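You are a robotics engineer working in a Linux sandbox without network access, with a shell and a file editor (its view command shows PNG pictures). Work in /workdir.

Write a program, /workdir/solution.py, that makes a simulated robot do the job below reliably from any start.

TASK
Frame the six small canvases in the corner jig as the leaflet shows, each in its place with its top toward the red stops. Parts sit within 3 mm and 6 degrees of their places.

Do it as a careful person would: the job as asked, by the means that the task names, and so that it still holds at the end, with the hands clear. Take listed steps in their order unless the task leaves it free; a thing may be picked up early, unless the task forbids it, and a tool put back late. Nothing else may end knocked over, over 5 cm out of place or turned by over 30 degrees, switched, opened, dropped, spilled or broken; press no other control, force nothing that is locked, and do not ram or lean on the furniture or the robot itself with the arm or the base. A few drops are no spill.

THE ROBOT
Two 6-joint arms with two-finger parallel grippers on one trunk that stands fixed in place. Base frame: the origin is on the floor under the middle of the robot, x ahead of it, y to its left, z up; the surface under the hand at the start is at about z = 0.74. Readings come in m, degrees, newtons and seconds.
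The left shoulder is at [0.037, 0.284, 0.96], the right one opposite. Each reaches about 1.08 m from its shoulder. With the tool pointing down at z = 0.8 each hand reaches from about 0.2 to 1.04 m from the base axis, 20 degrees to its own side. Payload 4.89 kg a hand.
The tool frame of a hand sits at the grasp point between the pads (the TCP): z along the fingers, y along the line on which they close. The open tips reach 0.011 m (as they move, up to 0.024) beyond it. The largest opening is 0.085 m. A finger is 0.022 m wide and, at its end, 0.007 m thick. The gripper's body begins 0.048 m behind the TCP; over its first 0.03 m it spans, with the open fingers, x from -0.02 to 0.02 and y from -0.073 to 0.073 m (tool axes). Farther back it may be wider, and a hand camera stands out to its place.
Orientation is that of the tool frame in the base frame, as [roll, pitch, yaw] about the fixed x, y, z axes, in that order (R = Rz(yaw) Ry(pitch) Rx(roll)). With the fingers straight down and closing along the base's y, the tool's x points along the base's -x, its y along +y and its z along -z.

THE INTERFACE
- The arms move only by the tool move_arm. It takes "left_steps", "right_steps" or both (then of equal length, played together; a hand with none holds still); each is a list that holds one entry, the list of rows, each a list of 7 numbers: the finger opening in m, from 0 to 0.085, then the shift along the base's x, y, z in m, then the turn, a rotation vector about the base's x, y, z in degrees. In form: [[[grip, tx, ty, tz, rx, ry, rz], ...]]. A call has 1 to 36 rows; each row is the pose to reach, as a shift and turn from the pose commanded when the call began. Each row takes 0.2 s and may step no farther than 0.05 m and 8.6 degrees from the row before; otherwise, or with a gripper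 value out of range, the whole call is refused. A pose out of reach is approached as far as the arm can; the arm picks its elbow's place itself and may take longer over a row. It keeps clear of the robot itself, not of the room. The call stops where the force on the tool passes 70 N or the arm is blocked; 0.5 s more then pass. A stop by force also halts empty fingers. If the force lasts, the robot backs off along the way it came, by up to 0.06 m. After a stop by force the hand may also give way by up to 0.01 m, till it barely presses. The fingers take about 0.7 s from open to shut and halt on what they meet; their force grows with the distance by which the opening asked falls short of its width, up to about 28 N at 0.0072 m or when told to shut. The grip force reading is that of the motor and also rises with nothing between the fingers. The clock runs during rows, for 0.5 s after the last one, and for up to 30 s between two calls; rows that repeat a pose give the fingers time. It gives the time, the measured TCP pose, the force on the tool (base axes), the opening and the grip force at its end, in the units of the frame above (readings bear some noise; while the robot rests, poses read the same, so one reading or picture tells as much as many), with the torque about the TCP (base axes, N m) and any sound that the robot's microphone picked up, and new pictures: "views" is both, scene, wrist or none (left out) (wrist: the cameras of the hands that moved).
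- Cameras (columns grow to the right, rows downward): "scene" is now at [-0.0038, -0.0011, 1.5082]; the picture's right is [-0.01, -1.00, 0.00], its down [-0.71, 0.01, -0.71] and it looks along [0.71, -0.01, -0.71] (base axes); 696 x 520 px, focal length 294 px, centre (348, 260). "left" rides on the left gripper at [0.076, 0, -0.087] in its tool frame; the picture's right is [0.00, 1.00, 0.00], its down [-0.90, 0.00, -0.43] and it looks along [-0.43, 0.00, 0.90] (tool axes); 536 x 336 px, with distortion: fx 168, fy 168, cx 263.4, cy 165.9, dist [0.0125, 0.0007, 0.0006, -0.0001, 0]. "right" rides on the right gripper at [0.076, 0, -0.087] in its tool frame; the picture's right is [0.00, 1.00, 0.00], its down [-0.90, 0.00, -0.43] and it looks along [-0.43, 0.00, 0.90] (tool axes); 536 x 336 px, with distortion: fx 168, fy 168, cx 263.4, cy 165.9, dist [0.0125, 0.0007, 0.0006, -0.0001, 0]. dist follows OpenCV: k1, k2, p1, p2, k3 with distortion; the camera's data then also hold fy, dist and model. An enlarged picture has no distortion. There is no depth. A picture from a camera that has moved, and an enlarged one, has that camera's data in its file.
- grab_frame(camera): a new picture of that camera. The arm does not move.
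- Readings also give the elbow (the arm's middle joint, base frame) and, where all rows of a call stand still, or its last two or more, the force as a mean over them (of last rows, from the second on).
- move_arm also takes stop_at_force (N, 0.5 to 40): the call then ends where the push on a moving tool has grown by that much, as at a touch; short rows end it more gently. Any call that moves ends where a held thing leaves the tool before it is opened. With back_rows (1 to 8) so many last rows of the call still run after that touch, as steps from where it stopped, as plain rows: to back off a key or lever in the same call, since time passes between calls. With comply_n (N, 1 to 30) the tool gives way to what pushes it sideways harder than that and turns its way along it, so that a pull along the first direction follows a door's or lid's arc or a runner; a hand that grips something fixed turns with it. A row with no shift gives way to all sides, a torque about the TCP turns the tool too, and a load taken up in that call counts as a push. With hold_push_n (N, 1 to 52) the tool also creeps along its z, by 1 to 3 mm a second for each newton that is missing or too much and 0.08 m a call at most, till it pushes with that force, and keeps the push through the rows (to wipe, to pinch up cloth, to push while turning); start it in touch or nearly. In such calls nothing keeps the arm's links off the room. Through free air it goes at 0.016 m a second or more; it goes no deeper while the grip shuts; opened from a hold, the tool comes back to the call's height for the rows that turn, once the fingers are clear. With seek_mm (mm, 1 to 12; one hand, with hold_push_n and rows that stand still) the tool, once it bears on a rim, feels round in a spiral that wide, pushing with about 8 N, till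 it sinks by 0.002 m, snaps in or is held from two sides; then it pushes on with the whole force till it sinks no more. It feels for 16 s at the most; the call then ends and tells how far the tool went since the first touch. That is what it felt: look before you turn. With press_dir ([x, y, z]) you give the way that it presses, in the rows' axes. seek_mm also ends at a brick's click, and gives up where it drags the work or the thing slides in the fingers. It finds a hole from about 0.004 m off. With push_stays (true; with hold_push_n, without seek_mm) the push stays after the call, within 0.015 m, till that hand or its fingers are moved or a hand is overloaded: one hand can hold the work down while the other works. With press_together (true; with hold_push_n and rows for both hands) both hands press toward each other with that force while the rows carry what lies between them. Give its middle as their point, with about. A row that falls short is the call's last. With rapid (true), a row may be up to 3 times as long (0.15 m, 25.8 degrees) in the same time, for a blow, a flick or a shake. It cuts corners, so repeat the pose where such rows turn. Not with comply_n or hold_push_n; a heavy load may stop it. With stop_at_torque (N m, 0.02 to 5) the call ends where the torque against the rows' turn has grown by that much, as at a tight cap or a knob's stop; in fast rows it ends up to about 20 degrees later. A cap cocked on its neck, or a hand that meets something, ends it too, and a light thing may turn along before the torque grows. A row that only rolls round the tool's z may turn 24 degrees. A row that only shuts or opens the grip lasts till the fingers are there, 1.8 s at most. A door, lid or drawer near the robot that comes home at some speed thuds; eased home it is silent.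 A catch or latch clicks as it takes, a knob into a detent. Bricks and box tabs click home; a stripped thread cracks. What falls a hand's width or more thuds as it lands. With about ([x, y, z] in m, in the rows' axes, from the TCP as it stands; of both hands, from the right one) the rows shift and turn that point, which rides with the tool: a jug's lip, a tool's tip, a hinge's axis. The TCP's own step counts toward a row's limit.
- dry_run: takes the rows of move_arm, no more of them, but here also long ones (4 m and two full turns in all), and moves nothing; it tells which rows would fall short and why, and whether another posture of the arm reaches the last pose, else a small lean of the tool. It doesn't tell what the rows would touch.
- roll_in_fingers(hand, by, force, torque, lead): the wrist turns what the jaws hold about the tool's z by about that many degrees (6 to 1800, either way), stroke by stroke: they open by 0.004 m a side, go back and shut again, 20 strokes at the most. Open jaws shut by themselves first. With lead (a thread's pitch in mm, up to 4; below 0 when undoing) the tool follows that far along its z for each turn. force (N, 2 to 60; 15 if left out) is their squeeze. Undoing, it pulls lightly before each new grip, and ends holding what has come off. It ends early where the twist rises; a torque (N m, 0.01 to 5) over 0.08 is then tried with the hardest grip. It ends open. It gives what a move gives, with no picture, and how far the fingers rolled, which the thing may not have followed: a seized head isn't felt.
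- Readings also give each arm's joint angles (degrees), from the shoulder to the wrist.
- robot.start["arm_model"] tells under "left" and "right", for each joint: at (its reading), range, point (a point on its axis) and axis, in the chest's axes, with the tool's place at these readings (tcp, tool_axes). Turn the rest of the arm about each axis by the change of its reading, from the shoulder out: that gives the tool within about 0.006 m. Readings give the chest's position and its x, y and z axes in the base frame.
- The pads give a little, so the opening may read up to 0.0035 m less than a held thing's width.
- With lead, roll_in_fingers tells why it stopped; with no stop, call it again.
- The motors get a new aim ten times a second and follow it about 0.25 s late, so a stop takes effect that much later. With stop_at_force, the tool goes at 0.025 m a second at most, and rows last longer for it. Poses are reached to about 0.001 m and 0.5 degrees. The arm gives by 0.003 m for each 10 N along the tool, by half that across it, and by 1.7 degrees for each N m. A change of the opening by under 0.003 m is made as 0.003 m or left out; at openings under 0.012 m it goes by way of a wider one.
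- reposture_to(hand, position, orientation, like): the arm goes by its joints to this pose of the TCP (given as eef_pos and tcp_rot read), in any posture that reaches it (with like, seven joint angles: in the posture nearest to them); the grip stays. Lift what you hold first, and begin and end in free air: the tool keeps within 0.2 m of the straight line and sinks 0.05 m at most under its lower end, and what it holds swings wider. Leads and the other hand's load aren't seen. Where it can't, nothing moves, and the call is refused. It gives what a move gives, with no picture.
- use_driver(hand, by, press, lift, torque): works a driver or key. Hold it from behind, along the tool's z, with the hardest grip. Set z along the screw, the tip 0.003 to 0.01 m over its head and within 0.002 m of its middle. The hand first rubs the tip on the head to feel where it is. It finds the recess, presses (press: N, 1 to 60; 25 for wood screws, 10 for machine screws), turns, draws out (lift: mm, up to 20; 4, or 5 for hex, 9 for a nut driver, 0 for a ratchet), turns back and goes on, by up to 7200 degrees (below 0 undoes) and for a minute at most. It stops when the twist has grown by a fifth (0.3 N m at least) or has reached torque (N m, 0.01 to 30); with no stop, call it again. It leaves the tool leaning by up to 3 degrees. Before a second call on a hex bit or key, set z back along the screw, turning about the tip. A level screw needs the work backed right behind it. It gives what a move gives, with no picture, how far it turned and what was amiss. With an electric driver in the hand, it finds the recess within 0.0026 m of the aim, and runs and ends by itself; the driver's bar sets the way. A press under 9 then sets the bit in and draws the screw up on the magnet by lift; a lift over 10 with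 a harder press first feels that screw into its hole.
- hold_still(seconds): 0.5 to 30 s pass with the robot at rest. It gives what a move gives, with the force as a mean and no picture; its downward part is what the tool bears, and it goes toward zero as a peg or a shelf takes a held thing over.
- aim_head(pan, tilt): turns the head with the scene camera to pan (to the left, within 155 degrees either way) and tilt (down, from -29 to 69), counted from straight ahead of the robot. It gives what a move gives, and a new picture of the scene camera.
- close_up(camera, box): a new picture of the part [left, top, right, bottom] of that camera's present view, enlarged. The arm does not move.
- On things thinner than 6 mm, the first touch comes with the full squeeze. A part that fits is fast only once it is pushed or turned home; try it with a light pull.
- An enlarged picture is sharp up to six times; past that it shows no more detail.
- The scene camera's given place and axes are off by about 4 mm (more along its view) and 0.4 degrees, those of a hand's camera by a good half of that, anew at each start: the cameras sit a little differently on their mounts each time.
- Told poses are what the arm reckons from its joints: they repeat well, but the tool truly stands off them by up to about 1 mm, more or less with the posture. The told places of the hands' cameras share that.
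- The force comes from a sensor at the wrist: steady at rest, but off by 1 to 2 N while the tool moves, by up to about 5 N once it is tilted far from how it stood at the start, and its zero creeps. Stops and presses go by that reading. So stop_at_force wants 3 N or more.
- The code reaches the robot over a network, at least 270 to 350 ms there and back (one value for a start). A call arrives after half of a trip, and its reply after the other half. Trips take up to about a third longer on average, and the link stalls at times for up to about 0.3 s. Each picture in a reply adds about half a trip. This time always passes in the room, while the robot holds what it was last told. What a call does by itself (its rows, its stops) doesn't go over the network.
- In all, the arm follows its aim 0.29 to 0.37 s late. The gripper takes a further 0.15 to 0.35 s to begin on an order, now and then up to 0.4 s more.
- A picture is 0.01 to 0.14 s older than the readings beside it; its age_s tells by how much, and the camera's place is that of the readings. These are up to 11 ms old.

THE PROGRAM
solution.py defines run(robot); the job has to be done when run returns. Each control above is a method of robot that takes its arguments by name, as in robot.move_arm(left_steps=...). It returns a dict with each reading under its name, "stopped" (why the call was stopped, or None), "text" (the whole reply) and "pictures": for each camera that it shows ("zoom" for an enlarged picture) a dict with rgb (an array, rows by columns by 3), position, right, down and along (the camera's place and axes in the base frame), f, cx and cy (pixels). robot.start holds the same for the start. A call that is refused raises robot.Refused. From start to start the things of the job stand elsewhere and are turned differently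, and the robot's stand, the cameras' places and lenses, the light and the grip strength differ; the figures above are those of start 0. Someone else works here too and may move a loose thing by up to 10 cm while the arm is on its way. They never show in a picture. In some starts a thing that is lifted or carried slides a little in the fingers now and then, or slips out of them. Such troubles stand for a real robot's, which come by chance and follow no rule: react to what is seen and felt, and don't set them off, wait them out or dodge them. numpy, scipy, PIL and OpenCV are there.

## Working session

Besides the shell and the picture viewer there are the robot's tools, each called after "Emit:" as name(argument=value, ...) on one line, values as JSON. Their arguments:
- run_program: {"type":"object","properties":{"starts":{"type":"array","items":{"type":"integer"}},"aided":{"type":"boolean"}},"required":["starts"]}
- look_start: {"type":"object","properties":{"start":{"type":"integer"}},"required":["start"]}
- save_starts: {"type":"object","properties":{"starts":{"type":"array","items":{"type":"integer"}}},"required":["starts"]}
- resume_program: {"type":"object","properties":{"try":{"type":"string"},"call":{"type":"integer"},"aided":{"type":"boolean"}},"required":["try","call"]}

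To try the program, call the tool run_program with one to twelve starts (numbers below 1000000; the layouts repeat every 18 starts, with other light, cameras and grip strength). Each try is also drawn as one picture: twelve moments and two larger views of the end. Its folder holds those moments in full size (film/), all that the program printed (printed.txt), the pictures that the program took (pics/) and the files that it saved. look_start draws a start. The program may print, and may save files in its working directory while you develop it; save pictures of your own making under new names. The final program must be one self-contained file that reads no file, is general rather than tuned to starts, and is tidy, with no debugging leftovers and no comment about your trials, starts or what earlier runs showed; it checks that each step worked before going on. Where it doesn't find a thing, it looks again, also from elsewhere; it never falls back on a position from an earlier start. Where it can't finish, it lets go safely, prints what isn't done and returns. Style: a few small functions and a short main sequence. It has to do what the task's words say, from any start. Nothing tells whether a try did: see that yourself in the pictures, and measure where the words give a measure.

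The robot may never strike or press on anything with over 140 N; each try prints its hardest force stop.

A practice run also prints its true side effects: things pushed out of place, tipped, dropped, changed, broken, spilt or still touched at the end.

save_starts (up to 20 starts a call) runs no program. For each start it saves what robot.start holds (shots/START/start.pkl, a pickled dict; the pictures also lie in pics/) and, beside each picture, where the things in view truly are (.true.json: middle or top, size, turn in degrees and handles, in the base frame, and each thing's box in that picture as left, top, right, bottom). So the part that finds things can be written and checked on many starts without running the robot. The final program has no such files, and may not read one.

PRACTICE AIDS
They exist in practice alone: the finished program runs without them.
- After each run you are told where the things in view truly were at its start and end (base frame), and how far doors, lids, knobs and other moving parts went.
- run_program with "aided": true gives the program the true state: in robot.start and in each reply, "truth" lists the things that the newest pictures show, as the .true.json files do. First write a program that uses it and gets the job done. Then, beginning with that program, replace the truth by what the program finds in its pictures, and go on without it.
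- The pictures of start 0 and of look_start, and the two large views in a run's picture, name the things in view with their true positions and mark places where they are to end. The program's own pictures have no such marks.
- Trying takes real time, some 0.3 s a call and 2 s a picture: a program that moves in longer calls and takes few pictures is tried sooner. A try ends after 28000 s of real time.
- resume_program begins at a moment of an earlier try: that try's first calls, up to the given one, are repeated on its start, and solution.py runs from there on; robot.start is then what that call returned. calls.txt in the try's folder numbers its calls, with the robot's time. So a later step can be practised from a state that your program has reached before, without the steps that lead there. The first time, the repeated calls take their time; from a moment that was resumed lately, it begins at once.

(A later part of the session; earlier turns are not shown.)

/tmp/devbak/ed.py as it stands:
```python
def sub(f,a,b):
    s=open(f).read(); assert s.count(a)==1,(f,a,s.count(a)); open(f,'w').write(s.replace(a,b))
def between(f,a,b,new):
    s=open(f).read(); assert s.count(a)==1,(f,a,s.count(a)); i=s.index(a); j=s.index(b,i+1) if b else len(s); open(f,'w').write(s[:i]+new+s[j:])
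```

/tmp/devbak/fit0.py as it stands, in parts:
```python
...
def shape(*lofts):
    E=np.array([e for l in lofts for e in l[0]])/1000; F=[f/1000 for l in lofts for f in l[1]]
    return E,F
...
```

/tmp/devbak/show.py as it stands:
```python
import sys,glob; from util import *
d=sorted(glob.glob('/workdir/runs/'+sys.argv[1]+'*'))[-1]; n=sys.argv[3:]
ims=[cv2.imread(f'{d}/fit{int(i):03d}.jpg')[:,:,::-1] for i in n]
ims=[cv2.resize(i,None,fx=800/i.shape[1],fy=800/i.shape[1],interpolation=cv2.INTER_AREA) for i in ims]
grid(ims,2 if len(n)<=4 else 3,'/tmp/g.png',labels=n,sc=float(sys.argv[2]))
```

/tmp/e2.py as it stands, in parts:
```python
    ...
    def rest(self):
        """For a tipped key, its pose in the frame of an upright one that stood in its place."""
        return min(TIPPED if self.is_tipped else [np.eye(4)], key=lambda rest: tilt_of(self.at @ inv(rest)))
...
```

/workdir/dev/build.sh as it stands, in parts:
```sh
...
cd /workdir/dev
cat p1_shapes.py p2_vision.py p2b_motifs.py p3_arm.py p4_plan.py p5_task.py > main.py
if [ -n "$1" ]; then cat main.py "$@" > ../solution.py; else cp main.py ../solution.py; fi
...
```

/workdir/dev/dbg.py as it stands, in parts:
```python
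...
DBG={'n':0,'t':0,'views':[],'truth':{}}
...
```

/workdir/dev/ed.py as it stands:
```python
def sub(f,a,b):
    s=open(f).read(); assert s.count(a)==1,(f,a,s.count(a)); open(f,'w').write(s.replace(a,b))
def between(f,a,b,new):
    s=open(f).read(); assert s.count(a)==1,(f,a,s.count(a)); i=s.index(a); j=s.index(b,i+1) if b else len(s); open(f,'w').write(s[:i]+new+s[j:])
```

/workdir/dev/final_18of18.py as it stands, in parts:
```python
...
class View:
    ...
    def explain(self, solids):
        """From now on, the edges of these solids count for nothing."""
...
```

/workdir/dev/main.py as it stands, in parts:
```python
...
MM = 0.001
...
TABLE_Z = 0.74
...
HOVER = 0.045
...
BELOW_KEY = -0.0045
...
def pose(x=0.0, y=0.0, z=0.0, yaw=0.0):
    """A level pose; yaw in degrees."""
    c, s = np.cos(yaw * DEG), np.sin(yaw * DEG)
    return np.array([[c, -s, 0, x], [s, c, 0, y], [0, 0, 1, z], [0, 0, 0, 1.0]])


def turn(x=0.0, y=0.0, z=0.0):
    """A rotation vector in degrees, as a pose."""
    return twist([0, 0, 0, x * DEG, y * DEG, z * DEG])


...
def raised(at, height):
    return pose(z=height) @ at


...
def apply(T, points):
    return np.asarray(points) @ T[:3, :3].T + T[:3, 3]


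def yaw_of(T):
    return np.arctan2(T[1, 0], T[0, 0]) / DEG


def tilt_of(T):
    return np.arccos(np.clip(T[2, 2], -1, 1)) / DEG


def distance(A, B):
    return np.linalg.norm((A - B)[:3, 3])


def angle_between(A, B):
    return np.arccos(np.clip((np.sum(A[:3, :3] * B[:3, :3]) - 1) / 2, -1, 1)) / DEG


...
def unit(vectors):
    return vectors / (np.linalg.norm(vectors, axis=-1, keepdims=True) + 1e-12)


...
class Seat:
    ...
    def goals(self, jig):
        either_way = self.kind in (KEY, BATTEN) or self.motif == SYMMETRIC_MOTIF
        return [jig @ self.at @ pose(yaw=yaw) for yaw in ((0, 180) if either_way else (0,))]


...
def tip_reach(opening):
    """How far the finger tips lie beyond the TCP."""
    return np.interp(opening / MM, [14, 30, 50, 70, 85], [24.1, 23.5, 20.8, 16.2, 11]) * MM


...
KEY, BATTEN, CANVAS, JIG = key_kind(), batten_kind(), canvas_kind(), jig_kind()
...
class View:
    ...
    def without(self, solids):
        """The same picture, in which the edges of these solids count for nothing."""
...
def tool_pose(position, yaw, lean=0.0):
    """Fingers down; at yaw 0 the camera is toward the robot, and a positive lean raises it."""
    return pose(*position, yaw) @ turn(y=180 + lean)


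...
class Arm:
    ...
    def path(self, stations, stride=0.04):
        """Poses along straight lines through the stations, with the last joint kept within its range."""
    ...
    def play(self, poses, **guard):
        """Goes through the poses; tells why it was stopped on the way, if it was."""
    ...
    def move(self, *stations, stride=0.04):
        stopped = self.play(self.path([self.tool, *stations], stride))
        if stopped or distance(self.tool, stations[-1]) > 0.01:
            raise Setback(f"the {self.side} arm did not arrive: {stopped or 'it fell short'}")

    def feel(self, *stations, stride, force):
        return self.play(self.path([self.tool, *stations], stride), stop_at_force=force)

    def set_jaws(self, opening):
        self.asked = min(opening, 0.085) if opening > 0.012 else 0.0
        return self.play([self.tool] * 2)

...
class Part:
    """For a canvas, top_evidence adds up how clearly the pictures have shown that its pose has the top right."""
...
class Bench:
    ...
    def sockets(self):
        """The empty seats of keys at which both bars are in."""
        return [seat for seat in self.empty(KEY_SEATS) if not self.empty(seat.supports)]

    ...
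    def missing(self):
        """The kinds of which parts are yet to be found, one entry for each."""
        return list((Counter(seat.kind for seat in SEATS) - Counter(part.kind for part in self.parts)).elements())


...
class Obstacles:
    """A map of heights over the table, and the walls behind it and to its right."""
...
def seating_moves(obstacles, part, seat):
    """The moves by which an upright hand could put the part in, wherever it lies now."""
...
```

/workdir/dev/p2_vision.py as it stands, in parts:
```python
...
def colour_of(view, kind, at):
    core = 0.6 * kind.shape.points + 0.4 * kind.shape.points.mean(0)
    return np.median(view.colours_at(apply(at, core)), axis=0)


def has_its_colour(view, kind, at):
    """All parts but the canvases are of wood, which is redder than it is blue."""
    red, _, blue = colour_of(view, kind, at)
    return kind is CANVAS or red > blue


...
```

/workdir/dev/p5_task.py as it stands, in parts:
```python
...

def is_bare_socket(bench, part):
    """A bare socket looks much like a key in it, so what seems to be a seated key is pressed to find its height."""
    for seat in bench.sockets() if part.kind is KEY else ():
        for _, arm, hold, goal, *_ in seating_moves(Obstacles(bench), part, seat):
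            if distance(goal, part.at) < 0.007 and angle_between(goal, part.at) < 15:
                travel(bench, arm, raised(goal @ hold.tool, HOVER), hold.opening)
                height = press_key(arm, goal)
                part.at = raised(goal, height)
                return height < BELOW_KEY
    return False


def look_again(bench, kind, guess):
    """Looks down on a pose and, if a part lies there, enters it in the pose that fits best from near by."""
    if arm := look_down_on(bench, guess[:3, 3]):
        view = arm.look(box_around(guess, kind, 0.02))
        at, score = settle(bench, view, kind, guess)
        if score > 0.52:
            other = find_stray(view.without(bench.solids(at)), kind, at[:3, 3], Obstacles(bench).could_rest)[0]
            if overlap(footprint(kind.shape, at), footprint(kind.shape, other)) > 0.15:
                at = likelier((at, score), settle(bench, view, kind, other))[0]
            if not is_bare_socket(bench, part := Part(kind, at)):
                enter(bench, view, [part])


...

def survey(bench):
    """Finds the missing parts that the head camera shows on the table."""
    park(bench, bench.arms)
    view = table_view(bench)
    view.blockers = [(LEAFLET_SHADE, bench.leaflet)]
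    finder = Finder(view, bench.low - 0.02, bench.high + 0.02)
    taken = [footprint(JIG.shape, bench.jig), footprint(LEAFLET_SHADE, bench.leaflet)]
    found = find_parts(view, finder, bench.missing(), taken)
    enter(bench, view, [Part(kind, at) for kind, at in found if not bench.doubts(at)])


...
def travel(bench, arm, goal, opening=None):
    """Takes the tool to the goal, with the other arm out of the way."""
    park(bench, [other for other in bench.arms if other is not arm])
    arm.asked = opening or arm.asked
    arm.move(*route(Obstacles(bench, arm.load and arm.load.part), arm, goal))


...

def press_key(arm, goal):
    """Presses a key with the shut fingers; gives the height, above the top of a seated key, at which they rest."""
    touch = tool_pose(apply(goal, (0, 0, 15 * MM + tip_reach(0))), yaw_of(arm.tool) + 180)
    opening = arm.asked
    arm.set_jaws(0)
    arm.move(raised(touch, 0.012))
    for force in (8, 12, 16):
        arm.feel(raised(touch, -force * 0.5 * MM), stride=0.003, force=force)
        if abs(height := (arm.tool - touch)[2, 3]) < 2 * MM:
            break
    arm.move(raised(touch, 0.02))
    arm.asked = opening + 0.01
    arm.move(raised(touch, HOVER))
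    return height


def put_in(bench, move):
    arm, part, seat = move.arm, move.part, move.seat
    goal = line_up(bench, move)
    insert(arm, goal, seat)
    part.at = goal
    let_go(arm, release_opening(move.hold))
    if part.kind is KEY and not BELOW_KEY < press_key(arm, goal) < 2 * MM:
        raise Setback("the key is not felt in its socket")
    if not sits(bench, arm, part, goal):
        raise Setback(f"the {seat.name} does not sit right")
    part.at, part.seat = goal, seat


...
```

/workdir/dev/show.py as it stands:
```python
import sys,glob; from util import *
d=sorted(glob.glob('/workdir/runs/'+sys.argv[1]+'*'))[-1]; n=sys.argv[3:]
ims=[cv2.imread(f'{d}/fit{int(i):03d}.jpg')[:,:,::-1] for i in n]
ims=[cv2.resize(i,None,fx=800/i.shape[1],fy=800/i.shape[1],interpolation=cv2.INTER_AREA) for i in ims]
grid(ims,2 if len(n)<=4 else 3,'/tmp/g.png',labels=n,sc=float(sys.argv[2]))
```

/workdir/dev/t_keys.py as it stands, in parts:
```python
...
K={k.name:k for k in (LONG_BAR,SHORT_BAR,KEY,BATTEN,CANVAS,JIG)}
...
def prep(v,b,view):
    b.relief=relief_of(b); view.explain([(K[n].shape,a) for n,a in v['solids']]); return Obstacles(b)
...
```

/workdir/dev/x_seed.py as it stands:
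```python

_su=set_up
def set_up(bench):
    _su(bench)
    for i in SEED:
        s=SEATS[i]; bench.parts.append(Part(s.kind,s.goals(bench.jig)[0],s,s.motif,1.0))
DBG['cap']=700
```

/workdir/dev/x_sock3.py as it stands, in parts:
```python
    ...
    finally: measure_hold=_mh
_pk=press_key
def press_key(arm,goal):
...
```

```bash
cd /workdir/dev && python3 - <<'EOF'
from ed import *
f='p5_task.py'
between(f,'def is_bare_socket','def look_again','''def hover_over(bench, socket):
    """Brings a hand over a socket as if to put a key in; gives that arm, or None if neither gets there."""
    for _, arm, hold, goal, *_ in seating_moves(Obstacles(bench), Part(KEY, socket.at), socket):
        travel(bench, arm, raised(goal @ hold.tool, HOVER), hold.opening)
        return arm
    return None


def is_bare_socket(bench, part):
    """A bare socket looks much like a key in it, so what seems to be a seated key is pressed to find its height."""
    for socket in bench.sockets() if part.kind is KEY else ():
        goal = min(socket.goals(bench.jig), key=lambda goal: angle_between(goal, part.at))
        if distance(goal, part.at) < 0.007 and angle_between(goal, part.at) < 15 and (arm := hover_over(bench, socket)):
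            height = press_key(arm, goal)
            part.at = raised(goal, height)
            return height < BELOW_KEY
    return False


''')
sub(f,'''    survey(bench)
    for part in earlier + [Part(KEY, seat.goals(bench.jig)[0]) for seat in bench.sockets()]:
''','''    survey(bench)
    for socket in bench.sockets() if KEY in bench.missing() else ():
        clear_socket(bench, socket)
    for part in earlier + [Part(KEY, bench.jig @ socket.at) for socket in bench.sockets()]:
''')
sub(f,'''def press_key(arm, goal):
    """Presses a key with the shut fingers; gives the height, above the top of a seated key, at which they rest."""
    touch = tool_pose(apply(goal, (0, 0, 15 * MM + tip_reach(0))), yaw_of(arm.tool) + 180)
    opening = arm.asked
''','''def on_key(arm, at):
    """The tool's pose when the shut fingers rest on a key."""
    return tool_pose(apply(at, (0, 0, 15 * MM + tip_reach(0))), yaw_of(arm.tool) + 180)


def press_key(arm, goal):
    """Presses a key with the shut fingers; gives the height, above the top of a seated key, at which they rest."""
    touch, opening = on_key(arm, goal), arm.asked
''')
sub(f,'''def put_in(bench, move):''','''def clear_socket(bench, socket):
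    """Feels whether a key lies across a socket, where the jaws have no room for it, and draws it out of the corner."""
    if arm := hover_over(bench, socket):
        arm.set_jaws(0)
        if arm.feel(raised(on_key(arm, bench.jig @ socket.at), 2.5 * MM), stride=0.004, force=4):
            inward = pose(*unit(bench.jig[:3, 3] - apply(bench.jig, socket.at[:3, 3])) * 0.06)
            arm.play(arm.path([arm.tool, inward @ arm.tool], 0.003), hold_push_n=4)
            bench.last_place = arm.tool[:2, 3]
        arm.move(raised(arm.tool, HOVER))


def put_in(bench, move):''')
sub('p2_vision.py','''        red, _, blue = colour_of(view, kind, at)
        return score if red > max(110, 1.3 * blue) else score - 0.12''','''        red, green, blue = colour_of(view, kind, at)
        return score if max(110, 1.3 * blue) < red < 2 * green else score - 0.12''')
s=open('x_sock3.py').read()
open('x_keys.py','w').write('\n'+s[s.index('_pk=press_key'):]+'''
_cs=clear_socket
def clear_socket(bench,socket):
    print('   CLEAR',socket.at[:2,3].tolist(),'t',DBG['t']); _cs(bench,socket)
''')
for n,seed in((124,[0,1,2,3,4]),(125,[0,1,2,3]),(126,[0,1,2,3,5])): open(f'x_s{n}.py','w').write(f'\nSEED={seed}\n')
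EOF
./build.sh dbg.py x_keys.py x_s124.py x_seed.py
```

```text
1612 main.py
```

Emit:
resume_program(try="048_start124", call=290, aided=true)

```text
start 124: the program ran to its end; ended at 1320 s after 199 calls; force stops 0; side effects: none; picture: runs/052_start124/film.png
truly, at the start (base frame, m): long frame bar middle [0.597, -0.043, 0.752], turned -85.0 degrees; short frame bar middle [0.705, 0.139, 0.752], turned -4.0 degrees; long frame bar middle [0.715, -0.305, 0.752], turned -3.0 degrees; short frame bar middle [0.715, -0.371, 0.752], turned 0.0 degrees; bow tie key middle [0.603, -0.243, 0.747], turned 73.0 degrees; bow tie key middle [0.806, -0.554, 0.747], turned 48.0 degrees; bow tie key middle [0.682, 0.329, 0.747], turned -66.0 degrees; bow tie key middle [0.597, 0.289, 0.747], turned 157.0 degrees; mounting batten middle [0.722, 0.436, 0.748], turned -153.0 degrees; mounting batten middle [0.693, -0.452, 0.748], turned 2.0 degrees; dandelion canvas middle [0.982, -0.511, 0.751], turned 30.0 degrees; zebra canvas middle [0.946, -0.339, 0.748], turned -102.0 degrees; ladybird canvas middle [0.788, 0.274, 0.751], turned 73.0 degrees; leopard canvas middle [1.073, 0.365, 0.748], turned 60.0 degrees; ginkgo canvas middle [0.881, -0.434, 0.748], turned -79.0 degrees; knot canvas middle [0.913, 0.269, 0.75], turned -7.0 degrees
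truly, at the end (base frame, m): long frame bar middle [0.687, -0.106, 0.761], turned -91.0 degrees; short frame bar middle [0.766, -0.01, 0.761], turned -180.0 degrees; long frame bar middle [0.844, -0.105, 0.761], turned 90.0 degrees; short frame bar middle [0.766, -0.2, 0.761], turned 0.0 degrees; bow tie key middle [0.712, -0.17, 0.763], turned -177.0 degrees; bow tie key middle [0.806, -0.554, 0.747], turned 48.0 degrees; bow tie key middle [0.693, -0.016, 0.763], turned -113.0 degrees; mounting batten middle [0.722, 0.436, 0.748], turned -153.0 degrees; mounting batten middle [0.693, -0.452, 0.748], turned 2.0 degrees; dandelion canvas middle [0.982, -0.511, 0.751], turned 30.0 degrees; zebra canvas middle [0.946, -0.339, 0.748], turned -102.0 degrees; ladybird canvas middle [0.788, 0.274, 0.751], turned 73.0 degrees; leopard canvas middle [1.073, 0.365, 0.748], turned 60.0 degrees; ginkgo canvas middle [0.881, -0.434, 0.748], turned -79.0 degrees; knot canvas middle [0.913, 0.269, 0.75], turned -7.0 degrees; teal t-shirt middle [0.722, 0.624, 0.766], its own corners (two of the hem, then the upper outer ends) [[0.74, 0.616, 0.741], [0.706, 0.675, 0.741], [0.684, 0.711, 0.745], [0.788, 0.551, 0.741]], the middle of its top edge [0.722, 0.739, 0.741], 24% lying open
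36, -0.018, 0.756] off [242. 360.  13.] yaw 135.0/131 tilt 0/90
   fit62 look_again 0.24 [-4.2 -0.8 -0.3|-1.4 10.9 9.8] f582
   fit63 look_again 0.22 [-0.0 6.6 5.4|5.6 -0.0 0.0] f582
   fit64 STRAY bow tie key 0.41 at [0.771, 0.27, 0.772] around [0.78, 0.39] truth [0.836, -0.018, 0.756] off [-64. 295.  14.] yaw 135.0/-68 tilt 0/107
   fit65 look_again 0.21 [-1.7 -9.0 6.1|1.6 -25.5 -19.1] f788
   fit66 look_again 0.27 [-0.1 -2.0 0.2|-6.0 -0.0 0.0] f788
   fit67 STRAY bow tie key 0.32 at [0.657, 0.409, 0.77] around [0.63, 0.39] truth [0.693, -0.016, 0.763] off [-29. 427.   9.] yaw -113.0/8 tilt 59/72
   fit68 STRAY bow tie key 0.38 at [1.08, 0.366, 0.767] around [0.93, 0.39] truth [0.836, -0.018, 0.756] off [237. 383.  12.] yaw 135.0/167 tilt 0/74
   fit69 look_again 0.27 [0.9 0.8 -1.7|-0.4 -8.2 -0.4] f628
   fit70 look_again 0.22 [0.0 5.5 -0.6|-11.8 -0.0 0.0] f628
   fit71 STRAY bow tie key 0.33 at [1.036, 0.364, 0.767] around [1.08, 0.39] truth [0.836, -0.018, 0.756] off [206. 380.   9.] yaw 135.0/66 tilt 0/103
   fit72 STRAY bow tie key 0.33 at [0.766, 0.536, 0.753] around [0.78, 0.54] truth [0.693, -0.016, 0.763] off [ 77. 558. -10.] yaw -113.0/-25 tilt 59/88
   fit73 STRAY bow tie key 0.29 at [0.683, 0.657, 0.745] around [0.63, 0.54] truth [0.693, -0.016, 0.763] off [ -5. 676. -14.] yaw -113.0/119 tilt 59/60
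   fit74 STRAY bow tie key 0.30 at [0.8, 0.59, 0.751] around [0.93, 0.54] truth [0.836, -0.018, 0.756] off [-29. 610.  -8.] yaw 135.0/161 tilt 0/108
Traceback (most recent call last):
  File "solution.py", line 1320, in search_near
    view = arm.look(point + np.c_[rectangle(half, half), np.zeros(4)])
  File "solution.py", line 811, in look
    view = View(self.camera.enlarge(points, self.tool)[0], self.tool @ self.camera.mount)
                ~~~~~~~~~~~~~~~~~~~^^^^^^^^^^^^^^^^^^^
  File "solution.py", line 703, in enlarge
    return [self.robot.close_up(camera=self.name, box=box)["pictures"]["zoom"] for box in boxes]
            ~~~~~~~~~~~~~~~~~~~^^^^^^^^^^^^^^^^^^^^^^^^^^^
  File "solution.py", line 1627, in f
    if DBG['t']-s.start['t']>DBG.get('cap',2600) and name!='aim_head': raise RuntimeError('time cap')
                                                                       ^^^^^^^^^^^^^^^^^^^^^^^^^^^^^^
RuntimeError: time cap
VERDICT [('bow tie key', [0.712, -0.17, 0.763], -177.0), ('bow tie key', [0.693, -0.016, 0.763], -113.0), ('bow tie key', [0.712, -0.17, 0.763], -177.0)] worst 1.3
JIG [0.7663, -0.1048, 0.749] 0.05 t 1319.5 cpu 322
```

```bash
cd /workdir/dev && sed -n '1,62p' ../runs/052_start124/printed.txt | grep -v "sits\|calibrate\|inspect" | cut -c1-175
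```

```text
   fit2 check_hand_camera 0.58 [2.2 -0.2 -1.3|0.0 0.0 -0.2] f217
   fit4 check_hand_camera 0.59 [1.1 1.8 1.2|0.0 0.0 -0.1] f226
   fit6 set_up 0.81 [-22.0 45.1 0.0|0.0 0.0 -2.0] f275
   stock 10 missing ['bow tie key'] 0.12
   CLEAR [0.071, -0.087] t 671.8
   #34 guard 4 z 0.7909 [-0.5, -0.2, 0.0]  
   CLEAR [-0.071, 0.087] t 690.6
   #39 guard 4 z 0.7940 [0.1, -0.4, 1.6]  the force on the tool changed by as muc 
   #40 guard None z 0.7735 [-0.1, 0.0, 0.4]  
   CLEAR [-0.071, -0.087] t 711.7
   #44 guard 4 z 0.7937 [0.0, -0.3, 1.2]  the force on the tool changed by as muc 
   #45 guard None z 0.7818 [0.0, -0.3, 0.2]  
   fit14 look_again 0.49 [-1.0 -0.9 -1.3|-1.4 3.7 1.1] f601
   fit15 look_again 0.48 [0.8 0.3 -0.6|0.0 0.0 -0.5] f601
   fit16 look_again 0.27 [0.3 1.3 1.2|5.3 -5.4 -1.7] f601
   fit17 look_again 0.21 [-0.1 0.6 0.1|0.0 0.0 0.2] f601
   fit18 look_again 0.44 [-0.8 1.1 0.1|5.6 3.3 4.0] f601
   fit19 look_again 0.40 [0.9 -1.5 0.1|0.0 -0.0 -0.1] f601
   fit20 STRAY bow tie key 0.49 at [0.722, -0.172, 0.768] around [0.73, -0.15] truth [0.712, -0.17, 0.763] off [8. 5. 4.] yaw -177.0/-47 tilt 127/99
   fit21 look_again 0.24 [-2.1 5.9 -4.8|1.9 -6.7 2.9] f735
   fit22 look_again 0.27 [0.0 7.5 0.2|1.0 0.0 0.0] f735
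   fit23 STRAY bow tie key 0.44 at [0.772, -0.24, 0.78] around [0.78, -0.21] truth [0.712, -0.17, 0.763] off [ 61. -63.  17.] yaw -177.0/-90 tilt 127/95
   fit24 look_again 0.33 [-2.2 0.4 -5.7|-2.7 -4.4 -7.5] f887
   fit25 look_again 0.24 [0.0 1.1 -0.5|-1.9 -0.0 -0.0] f887
   fit26 STRAY bow tie key 0.47 at [0.709, -0.067, 0.747] around [0.78, -0.06] truth [0.693, -0.016, 0.763] off [ 23. -51. -17.] yaw -113.0/89 tilt 59/100
   fit27 look_again 0.12 [3.5 -0.4 1.3|-8.6 0.6 0.0] f821
   fit28 look_again 0.09 [-2.7 -0.0 1.5|-0.0 -0.2 0.0] f821
   fit29 STRAY bow tie key 0.25 at [0.719, -0.23, 0.765] around [0.63, -0.21] truth [0.712, -0.17, 0.763] off [  7. -67.   3.] yaw -177.0/0 tilt 127/79
   fit30 STRAY bow tie key 0.46 at [0.559, -0.015, 0.751] around [0.63, -0.06] truth [0.693, -0.016, 0.763] off [-127.    1.  -13.] yaw -113.0/-179 tilt 59/100
   fit31 look_again 0.15 [1.0 4.4 -7.7|-1.1 -3.8 -1.1] f786
   fit32 look_again 0.15 [-0.0 -5.6 2.7|0.8 0.0 0.0] f786
   fit33 STRAY bow tie key 0.39 at [0.987, -0.303, 0.754] around [0.93, -0.21] truth [0.712, -0.17, 0.763] off [ 277. -126.  -10.] yaw -177.0/-123 tilt 127/97
   fit34 STRAY bow tie key 0.36 at [0.889, 0.055, 0.762] around [0.93, -0.06] truth [0.836, -0.018, 0.756] off [60. 73. 10.] yaw 135.0/89 tilt 0/60
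   fit35 look_again 0.31 [-5.3 -2.1 3.7|-1.0 -0.6 0.7] f860
   fit36 look_again 0.19 [-1.7 -0.0 0.2|-0.0 -1.4 -0.0] f860
   fit37 STRAY bow tie key 0.33 at [0.863, -0.445, 0.755] around [0.78, -0.36] truth [0.806, -0.554, 0.747] off [ 57. 113.  14.] yaw 48.0/10 tilt 0/30
   fit38 STRAY bow tie key 0.29 at [0.713, -0.167, 0.764] around [0.63, -0.36] truth [0.712, -0.17, 0.763] off [ 7. -0.  1.] yaw -177.0/62 tilt 127/90
   fit39 STRAY bow tie key 0.34 at [0.792, 0.244, 0.769] around [0.78, 0.09] truth [0.836, -0.018, 0.756] off [-37. 265.  13.] yaw 135.0/110 tilt 0/90
   fit40 STRAY bow tie key 0.27 at [0.681, -0.005, 0.774] around [0.63, 0.09] truth [0.693, -0.016, 0.763] off [-5.  7. 11.] yaw -113.0/63 tilt 59/87
   fit41 STRAY bow tie key 0.40 at [0.92, -0.335, 0.766] around [0.93, -0.36] truth [0.806, -0.554, 0.747] off [120. 215.  19.] yaw 48.0/56 tilt 0/91
   fit42 look_again 0.43 [2.4 -0.7 -2.4|-1.3 3.6 3.3] f635
   fit43 look_again 0.42 [0.3 -0.2 -0.4|0.0 0.4 -0.0] f635
   fit44 STRAY bow tie key 0.49 at [0.904, 0.253, 0.765] around [0.93, 0.09] truth [0.836, -0.018, 0.756] off [ 75. 269.  10.] yaw 135.0/67 tilt 0/82
   fit45 look_again 0.44 [3.3 5.6 -1.6|-6.9 -8.0 4.6] f594
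   fit46 look_again 0.41 [-0.9 0.2 0.8|-0.0 4.0 0.0] f594
   fit47 STRAY bow tie key 0.45 at [0.956, -0.498, 0.76] around [0.78, -0.51] truth [0.806, -0.554, 0.747] off [152.  63.  16.] yaw 48.0/73 tilt 0/68
   fit48 look_again 0.35 [-3.4 -3.2 0.3|1.5 10.0 -12.7] f643
   fit49 look_again 0.28 [0.1 -1.4 0.4|-11.2 -0.0 0.0] f643
   fit50 STRAY bow tie key 0.17 at [0.813, -0.549, 0.762] around [0.63, -0.51] truth [0.806, -0.554, 0.747] off [ 7. -2. 15.] yaw 48.0/0 tilt 0/90
   fit51 STRAY bow tie key 0.32 at [0.8, 0.257, 0.771] around [0.78, 0.24] truth [0.836, -0.018, 0.756] off [-38. 282.  16.] yaw 135.0/149 tilt 0/83
   fit52 STRAY bow tie key 0.18 at [0.664, 0.363, 0.76] around [0.63, 0.24] truth [0.693, -0.016, 0.763] off [-31. 386.  -2.] yaw -113.0/35 tilt 59/83
   fit53 STRAY bow tie key 0.14 at [1.094, -0.261, 0.74] around [1.08, -0.36] truth [0.836, -0.018, 0.756] off [ 260. -243.   -9.] yaw 135.0/80 tilt 0/13
```

```bash
cd /workdir/dev && python3 show.py 052 0.6 16 18 20 26
```

```text
(no output)
```

View /tmp/g.png

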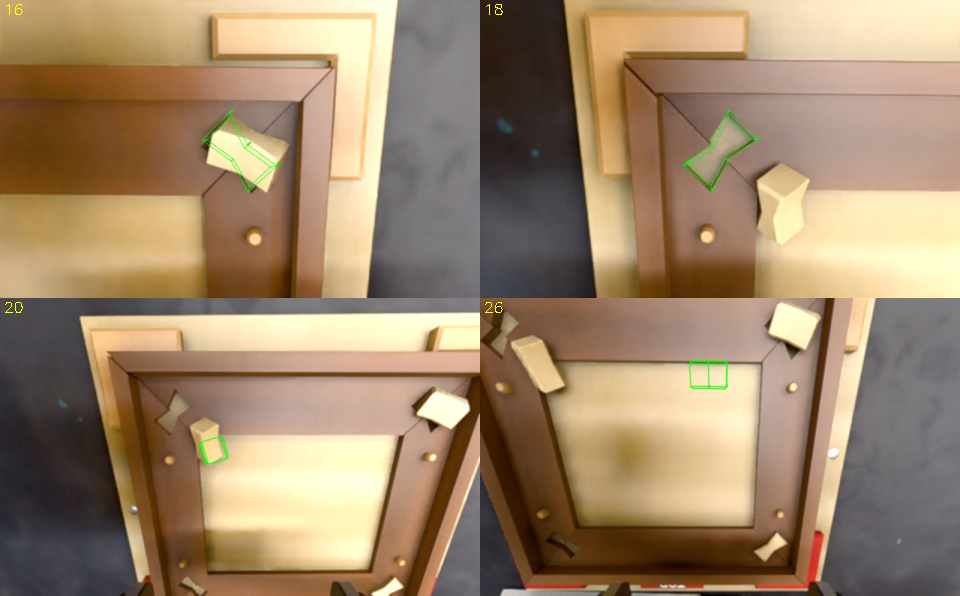

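```bash
cd /workdir/dev && cp old7/p5_task.py p5_task.py && ./build.sh && diff main.py final_run049.py; cat t_keys.py; sed -n '/^def resting_poses/,/^def /p' p2_vision.py; nproc
```

```text
1588 main.py
607,608c607,608
<         red, green, blue = colour_of(view, kind, at)
<         return score if max(110, 1.3 * blue) < red < 2 * green else score - 0.12
---
>         red, _, blue = colour_of(view, kind, at)
>         return score if red > max(110, 1.3 * blue) else score - 0.12
import time, sys, pickle, glob
exec(''.join(open(f).read() for f in ('p1_shapes.py','p2_vision.py','p3_arm.py','p4_plan.py')))
class R: start=pickle.load(open('/workdir/shots/0/start.pkl','rb'))
K={k.name:k for k in (LONG_BAR,SHORT_BAR,KEY,BATTEN,CANVAS,JIG)}
def cases():
    for f in sorted(glob.glob('/workdir/runs/*/views.pkl')):
        d=f[:-10]
        try: V=pickle.load(open(f,'rb')); low,high,jig,lf=pickle.load(open(d+'/bench.pkl','rb'))[:4]
        except Exception: continue
        for v in V:
            if not isinstance(v,dict) or v.get('kind')!='bow tie key' or not v.get('truth') or 'around' not in v: continue
            if d[14:17] in('040','041'): continue
            b=Bench(R); b.low,b.high,b.jig,b.leaflet=low,high,jig,lf; b.parts=[Part(K[n],a) for n,a in v['solids'] if n!='jig']
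            for p in b.parts:
                if distance(p.at,jig)<.12 and any(p.lies_as(g) for s in SEATS if s.kind is p.kind for g in s.goals(jig)): p.seat=SEATS[0]
            view=View(dict(rgb=v['rgb'],f=v['f'],cx=v['centre'][0]+.5,cy=v['centre'][1]+.5),v['camera']); view.blockers=[(gripper_shape(.085),v['tool'])]
            known=[apply(p.at,(0,0,.0075)) for p in b.parts if p.kind is KEY]
            T=[t for t in v['truth'] if t['name']=='bow tie key' and 'centre' in t and all(np.linalg.norm(k-t['centre'])>.012 for k in known)]
            T=[t for t in T if view.shows(np.array(t['centre'])+np.c_[rectangle(.008,.008),np.zeros(4)]).all() and np.abs(np.array(t['centre'])-v['around'])[:2].max()<.19]
            yield d[14:]+'/%d'%v['n'],v,b,view,T
def prep(v,b,view):
    b.relief=relief_of(b); view.explain([(K[n].shape,a) for n,a in v['solids']]); return Obstacles(b)
if __name__=='__main__':
    if len(sys.argv)>2: exec(open(sys.argv[2]).read())
    part=int(sys.argv[1]); neg=0
    for i,(name,v,b,view,T) in enumerate(cases()):
        if not T:
            neg+=1
            if neg%4: continue
        if (i if T else neg//4)%2!=part: continue
        ob=prep(v,b,view); t0=time.time(); at,sc=find_stray(view,KEY,v['around'],ob.could_rest); c=apply(at,(0,0,.0075))
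        e=min([np.linalg.norm(c-t['centre']) for t in T],default=9)
        print(name,'POS' if T else 'neg','hit' if e<.007 else 'near' if e<.025 else 'miss','%.2f'%sc,'tilt',T and T[0].get('tilt'),round(tilt_of(at)),'e%.0f'%(e*1000),'t%.0f'%(time.time()-t0),flush=True)
def resting_poses(kind):
    """Leans and heights at which a part may have come to rest on the table or on other things."""
    for tumble in ((0, 0), *kind.tumbles):
        leaning = turn(*tumble)
        for height in (0, 9, 17, 27, 38) if tilt_of(leaning) % 90 < 1 else (0, 9, 17):
            yield raised(leaning, TABLE_Z + height * MM - apply(leaning, kind.shape.corners)[:, 2].min())


def ends_score(view, bar, at):
2
```

```bash
cd /workdir/dev && python3 - <<'EOF'
from ed import *
sub('t_keys.py',"view.explain([(K[n].shape,a) for n,a in v['solids']]); return Obstacles(b)","return Obstacles(b),view.without([(K[n].shape,a) for n,a in v['solids']])")
sub('t_keys.py',"ob=prep(v,b,view);","ob,view=prep(v,b,view);")
sub('t_keys.py',"if d[14:17] in('040','041'): continue","if d[14:17] in('040','041') or d[14:17]<'046': continue")
sub('t_keys.py',"if neg%4: continue","if neg%8: continue")
sub('t_keys.py',"neg//4","neg//8")
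open('v_tumble.py','w').write('''
def resting_poses(kind):
    for tumble in ((0, 0), *kind.tumbles, (45,0),(0,35),(90,35),(0,60)):
        leaning = turn(*tumble)
        for height in (0, 9, 17, 27, 38) if tilt_of(leaning) % 90 < 1 else (0, 9, 17):
            yield raised(leaning, TABLE_Z + height * MM - apply(leaning, kind.shape.corners)[:, 2].min())
''')
EOF
export OMP_NUM_THREADS=1 OPENBLAS_NUM_THREADS=1
(timeout 280 python3 t_keys.py 0 > /tmp/a0.txt 2>&1 & timeout 280 python3 t_keys.py 1 > /tmp/a1.txt 2>&1; wait); sort /tmp/a0.txt /tmp/a1.txt | wc -l; sort /tmp/a0.txt /tmp/a1.txt | awk '{print $2,$3}' | sort | uniq -c
```

```text
41
     19 POS hit
     10 POS miss
      6 POS near
      6 neg miss
```

```bash
cd /workdir/dev && export OMP_NUM_THREADS=1 OPENBLAS_NUM_THREADS=1
(timeout 550 python3 t_keys.py 0 v_tumble.py > /tmp/b0.txt 2>&1 & timeout 550 python3 t_keys.py 1 v_tumble.py > /tmp/b1.txt 2>&1; wait); join <(sort /tmp/a0.txt /tmp/a1.txt) <(sort /tmp/b0.txt /tmp/b1.txt) | awk '$2=="POS"{print substr($1,1,3) substr($1,10),$3,$4,$6,$7,"|",$11,$12,$15,$17} $2=="neg"{a+=$4;b+=$12;n++; if($4>ma)ma=$4; if($12>mb)mb=$12} END{print "neg",n,a/n,b/n,ma,mb}'
```

```text
047120/101 near 0.59 92 90 | near 0.59 90 t13
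047120/104 near 0.45 92 81 | hit 0.47 76 t13
047120/107 hit 0.51 92 89 | hit 0.51 89 t20
047120/141 hit 0.42 90 77 | hit 0.42 77 t13
047120/144 hit 0.55 90 92 | hit 0.55 92 t19
047120/179 miss 0.46 179 98 | miss 0.46 98 t14
047120/57 hit 0.27 0 14 | hit 0.27 14 t27
047120/66 hit 0.59 92 106 | hit 0.59 106 t17
047120/69 near 0.60 92 100 | near 0.60 100 t27
047120/82 hit 0.47 92 90 | hit 0.55 90 t20
047120/85 near 0.58 92 102 | near 0.58 102 t19
047120/98 hit 0.44 92 94 | hit 0.44 94 t15
047121/102 hit 0.46 180 0 | hit 0.46 0 t22
047121/61 hit 0.46 0 2 | hit 0.46 2 t21
047121/86 hit 0.36 180 0 | miss 0.48 44 t20
047121/89 hit 0.49 180 11 | hit 0.49 11 t20
047122/117 near 0.34 128 114 | hit 0.43 52 t17
047122/118 miss 0.42 128 90 | miss 0.42 90 t16
047122/121 miss 0.58 128 121 | miss 0.58 121 t20
047122/124 miss 0.31 128 86 | miss 0.31 86 t14
047122/125 miss 0.42 128 66 | miss 0.45 53 t15
047122/74 miss 0.55 90 9 | miss 0.56 56 t18
047122/77 miss 0.57 90 14 | miss 0.57 14 t15
047122/83 hit 0.49 90 84 | hit 0.56 85 t22
047123/106 hit 0.50 180 2 | hit 0.50 2 t20
047123/116 miss 0.54 180 16 | miss 0.54 16 t17
047123/119 hit 0.40 99 80 | hit 0.41 80 t14
047123/122 hit 0.47 99 79 | hit 0.47 79 t18
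047123/66 near 0.31 98 90 | near 0.31 90 t17
047123/67 miss 0.46 98 89 | miss 0.46 89 t16
047123/70 hit 0.33 98 97 | hit 0.34 82 t19
047123/71 miss 0.25 98 101 | miss 0.25 101 t15
047123/72 hit 0.57 98 82 | miss 0.62 44 t20
047123/75 hit 0.43 98 81 | hit 0.43 81 t19
048124/66 hit 0.77 90 90 | hit 0.77 90 t19
neg 6 0.37 0.383333 0.61 0.65
```

```bash
cd /workdir/dev; sed -n '1,36p' ../solution.py; echo ...; grep -n '#' ../solution.py | cut -c1-150; echo; grep -n -i 'start\b\|run [0-9]\|trial\|truth\|debug\|open(\|pickle\|imwrite\|print(' ../solution.py | cut -c1-140; python3 -m pyflakes ../solution.py 2>&1 | head; awk 'length>120' ../solution.py | wc -l; python3 - <<'EOF'
import ast
t=ast.parse(open('/workdir/solution.py').read())
L=sorted(((n.end_lineno-n.lineno+1,n.name) for n in ast.walk(t) if isinstance(n,ast.FunctionDef)),reverse=True); print(len(L),L[:6])
import re
s=open('/workdir/solution.py').read()
print([n for _,n in L if len(re.findall(r'\b'+n+r'\b',s))<2 and not n.startswith('__')])
EOF
```

```text
"""Frames six small canvases in the corner jig, in the order of the leaflet.

The head camera finds the parts. Each is then measured by a hand camera, picked up,
measured again in the fingers over its seat, lowered until it bears, and checked.
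Poses are 4 x 4 matrices in the base frame, in metres; outlines are given in mm.
"""
import copy
import functools
import itertools
from collections import Counter, namedtuple
from dataclasses import dataclass

import cv2
import numpy as np
from scipy import fft, ndimage, optimize
from scipy.spatial.transform import Rotation

MM = 0.001
DEG = np.pi / 180
TABLE_Z = 0.74
TABLE_DEPTH = 0.59
PLATE = 0.009
HOVER = 0.045
CARRY = 0.016
BORDER = 0.05
BELOW_KEY = -0.0045
ATTEMPTS = 8
TIME_LIMIT = 6000
SYMMETRIC_MOTIF = "zebra"


class Setback(Exception):
    """A step did not work, but may be tried anew."""


# ---------------------------------------------------------------- geometry
...
36:# ---------------------------------------------------------------- geometry
118:# ---------------------------------------------------------------- shapes
179:# A grip: its place across the part (mm), the direction across the jaws' line of closing (degrees), the
180:# width between the jaws (mm), the tips' height (mm) for seating the part (None if it cannot be seated
181:# so), at the lowest and at the highest, how far the jaws may stand askew to the part's sides (degrees),
182:# and the angles by which one finger may stand lower than the other where the room is tight.
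307:# A bar that is let go at this lean falls flat.
309:# The wrist, the camera and the box across from it, in the tool frame.
312:# The leaflet leans back; its origin is the middle of its foot.
316:# The leaflet's steps. The rows of canvases are listed from left to right.
328:# ---------------------------------------------------------------- pictures
393:# ---------------------------------------------------------------- fitting a shape to a picture
467:# ---------------------------------------------------------------- finding things on the table
631:# ---------------------------------------------------------------- telling the canvases apart
638:# What stands out on each canvas, top up, as strokes (width, points); width 0 fills an outline.
639:# The zebra looks the same after a half turn, so either of its ends serves as the top.
681:# ---------------------------------------------------------------- the arms
714:# What a hand holds: the part, its pose in the tool frame, and the opening at which the jaws let go of it.
815:# ---------------------------------------------------------------- planning
935:        off_wall = np.interp(x, [0.02, 0.15], [0.072, 0.046])  # a door frame stands out by the table's front
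946:# A way to hold a part: the tool's pose in the part's frame as the jaws come down and once they have shut
947:# and set the part straight, their opening and skew as they come down, and whether it can be seated so.
949:# A part's next move: to its seat or, without one, to a spot from where it can be put in.
1187:# ---------------------------------------------------------------- looking
1396:# ---------------------------------------------------------------- handling

424:    trials = np.stack(np.meshgrid(*grids), -1).reshape(-1, len(grids))
425:    shifts = np.float32(trials) @ np.float32(jacobian @ basis).T
430:    scores = strength[np.arange(len(pixels)), columns].mean(1) - 0.005 * np.sum(trials ** 2, 1)
431:    return basis @ trials[scores.argmax()], basis * np.minimum(1, 3 * pitch / (effects + 1e-9)), pitch
514:def footprint(shape, at):
565:        outline = footprint(kind.shape, at)
579:                taken.append(footprint(kind.shape, at))
724:        self.note(robot.start)
725:        self.camera = Camera(robot, side, robot.start["pictures"][side], self.tool)
766:            start, end = self.coordinates(a), self.coordinates(b)
767:            for count in itertools.count(int(np.linalg.norm((end - start)[:3]) / stride) + 1):
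768:                leg = [self.tool_at(c) for c in np.linspace(start, end, count + 1)]
927:        beside_leaflet = overlap(footprint(kind.shape, at), footprint(LEAFLET_SHADE, self.bench.leaflet)) < 0.3
1302:            if overlap(footprint(kind.shape, at), footprint(kind.shape, other)) > 0.15:
1326:    taken = [footprint(JIG.shape, bench.jig), footprint(LEAFLET_SHADE, bench.leaflet)]
1339:    start = bench.jig[:2, 3] if bench.last_place is None else bench.last_place
1341:    for place in sorted([start, *grid], key=lambda place: np.linalg.norm(place - start)):
1577:        print("Setback:", setback)
1588:    print("Not in the frame: " + ", ".join(undone) if undone else "All six canvases are framed.")
python3.13: No module named pyflakes
0
175 [(22, 'find_parts'), (21, 'fit'), (17, 'holds_for'), (17, 'free_spots'), (16, 'set_up'), (15, 'search_step')]
['run']
```

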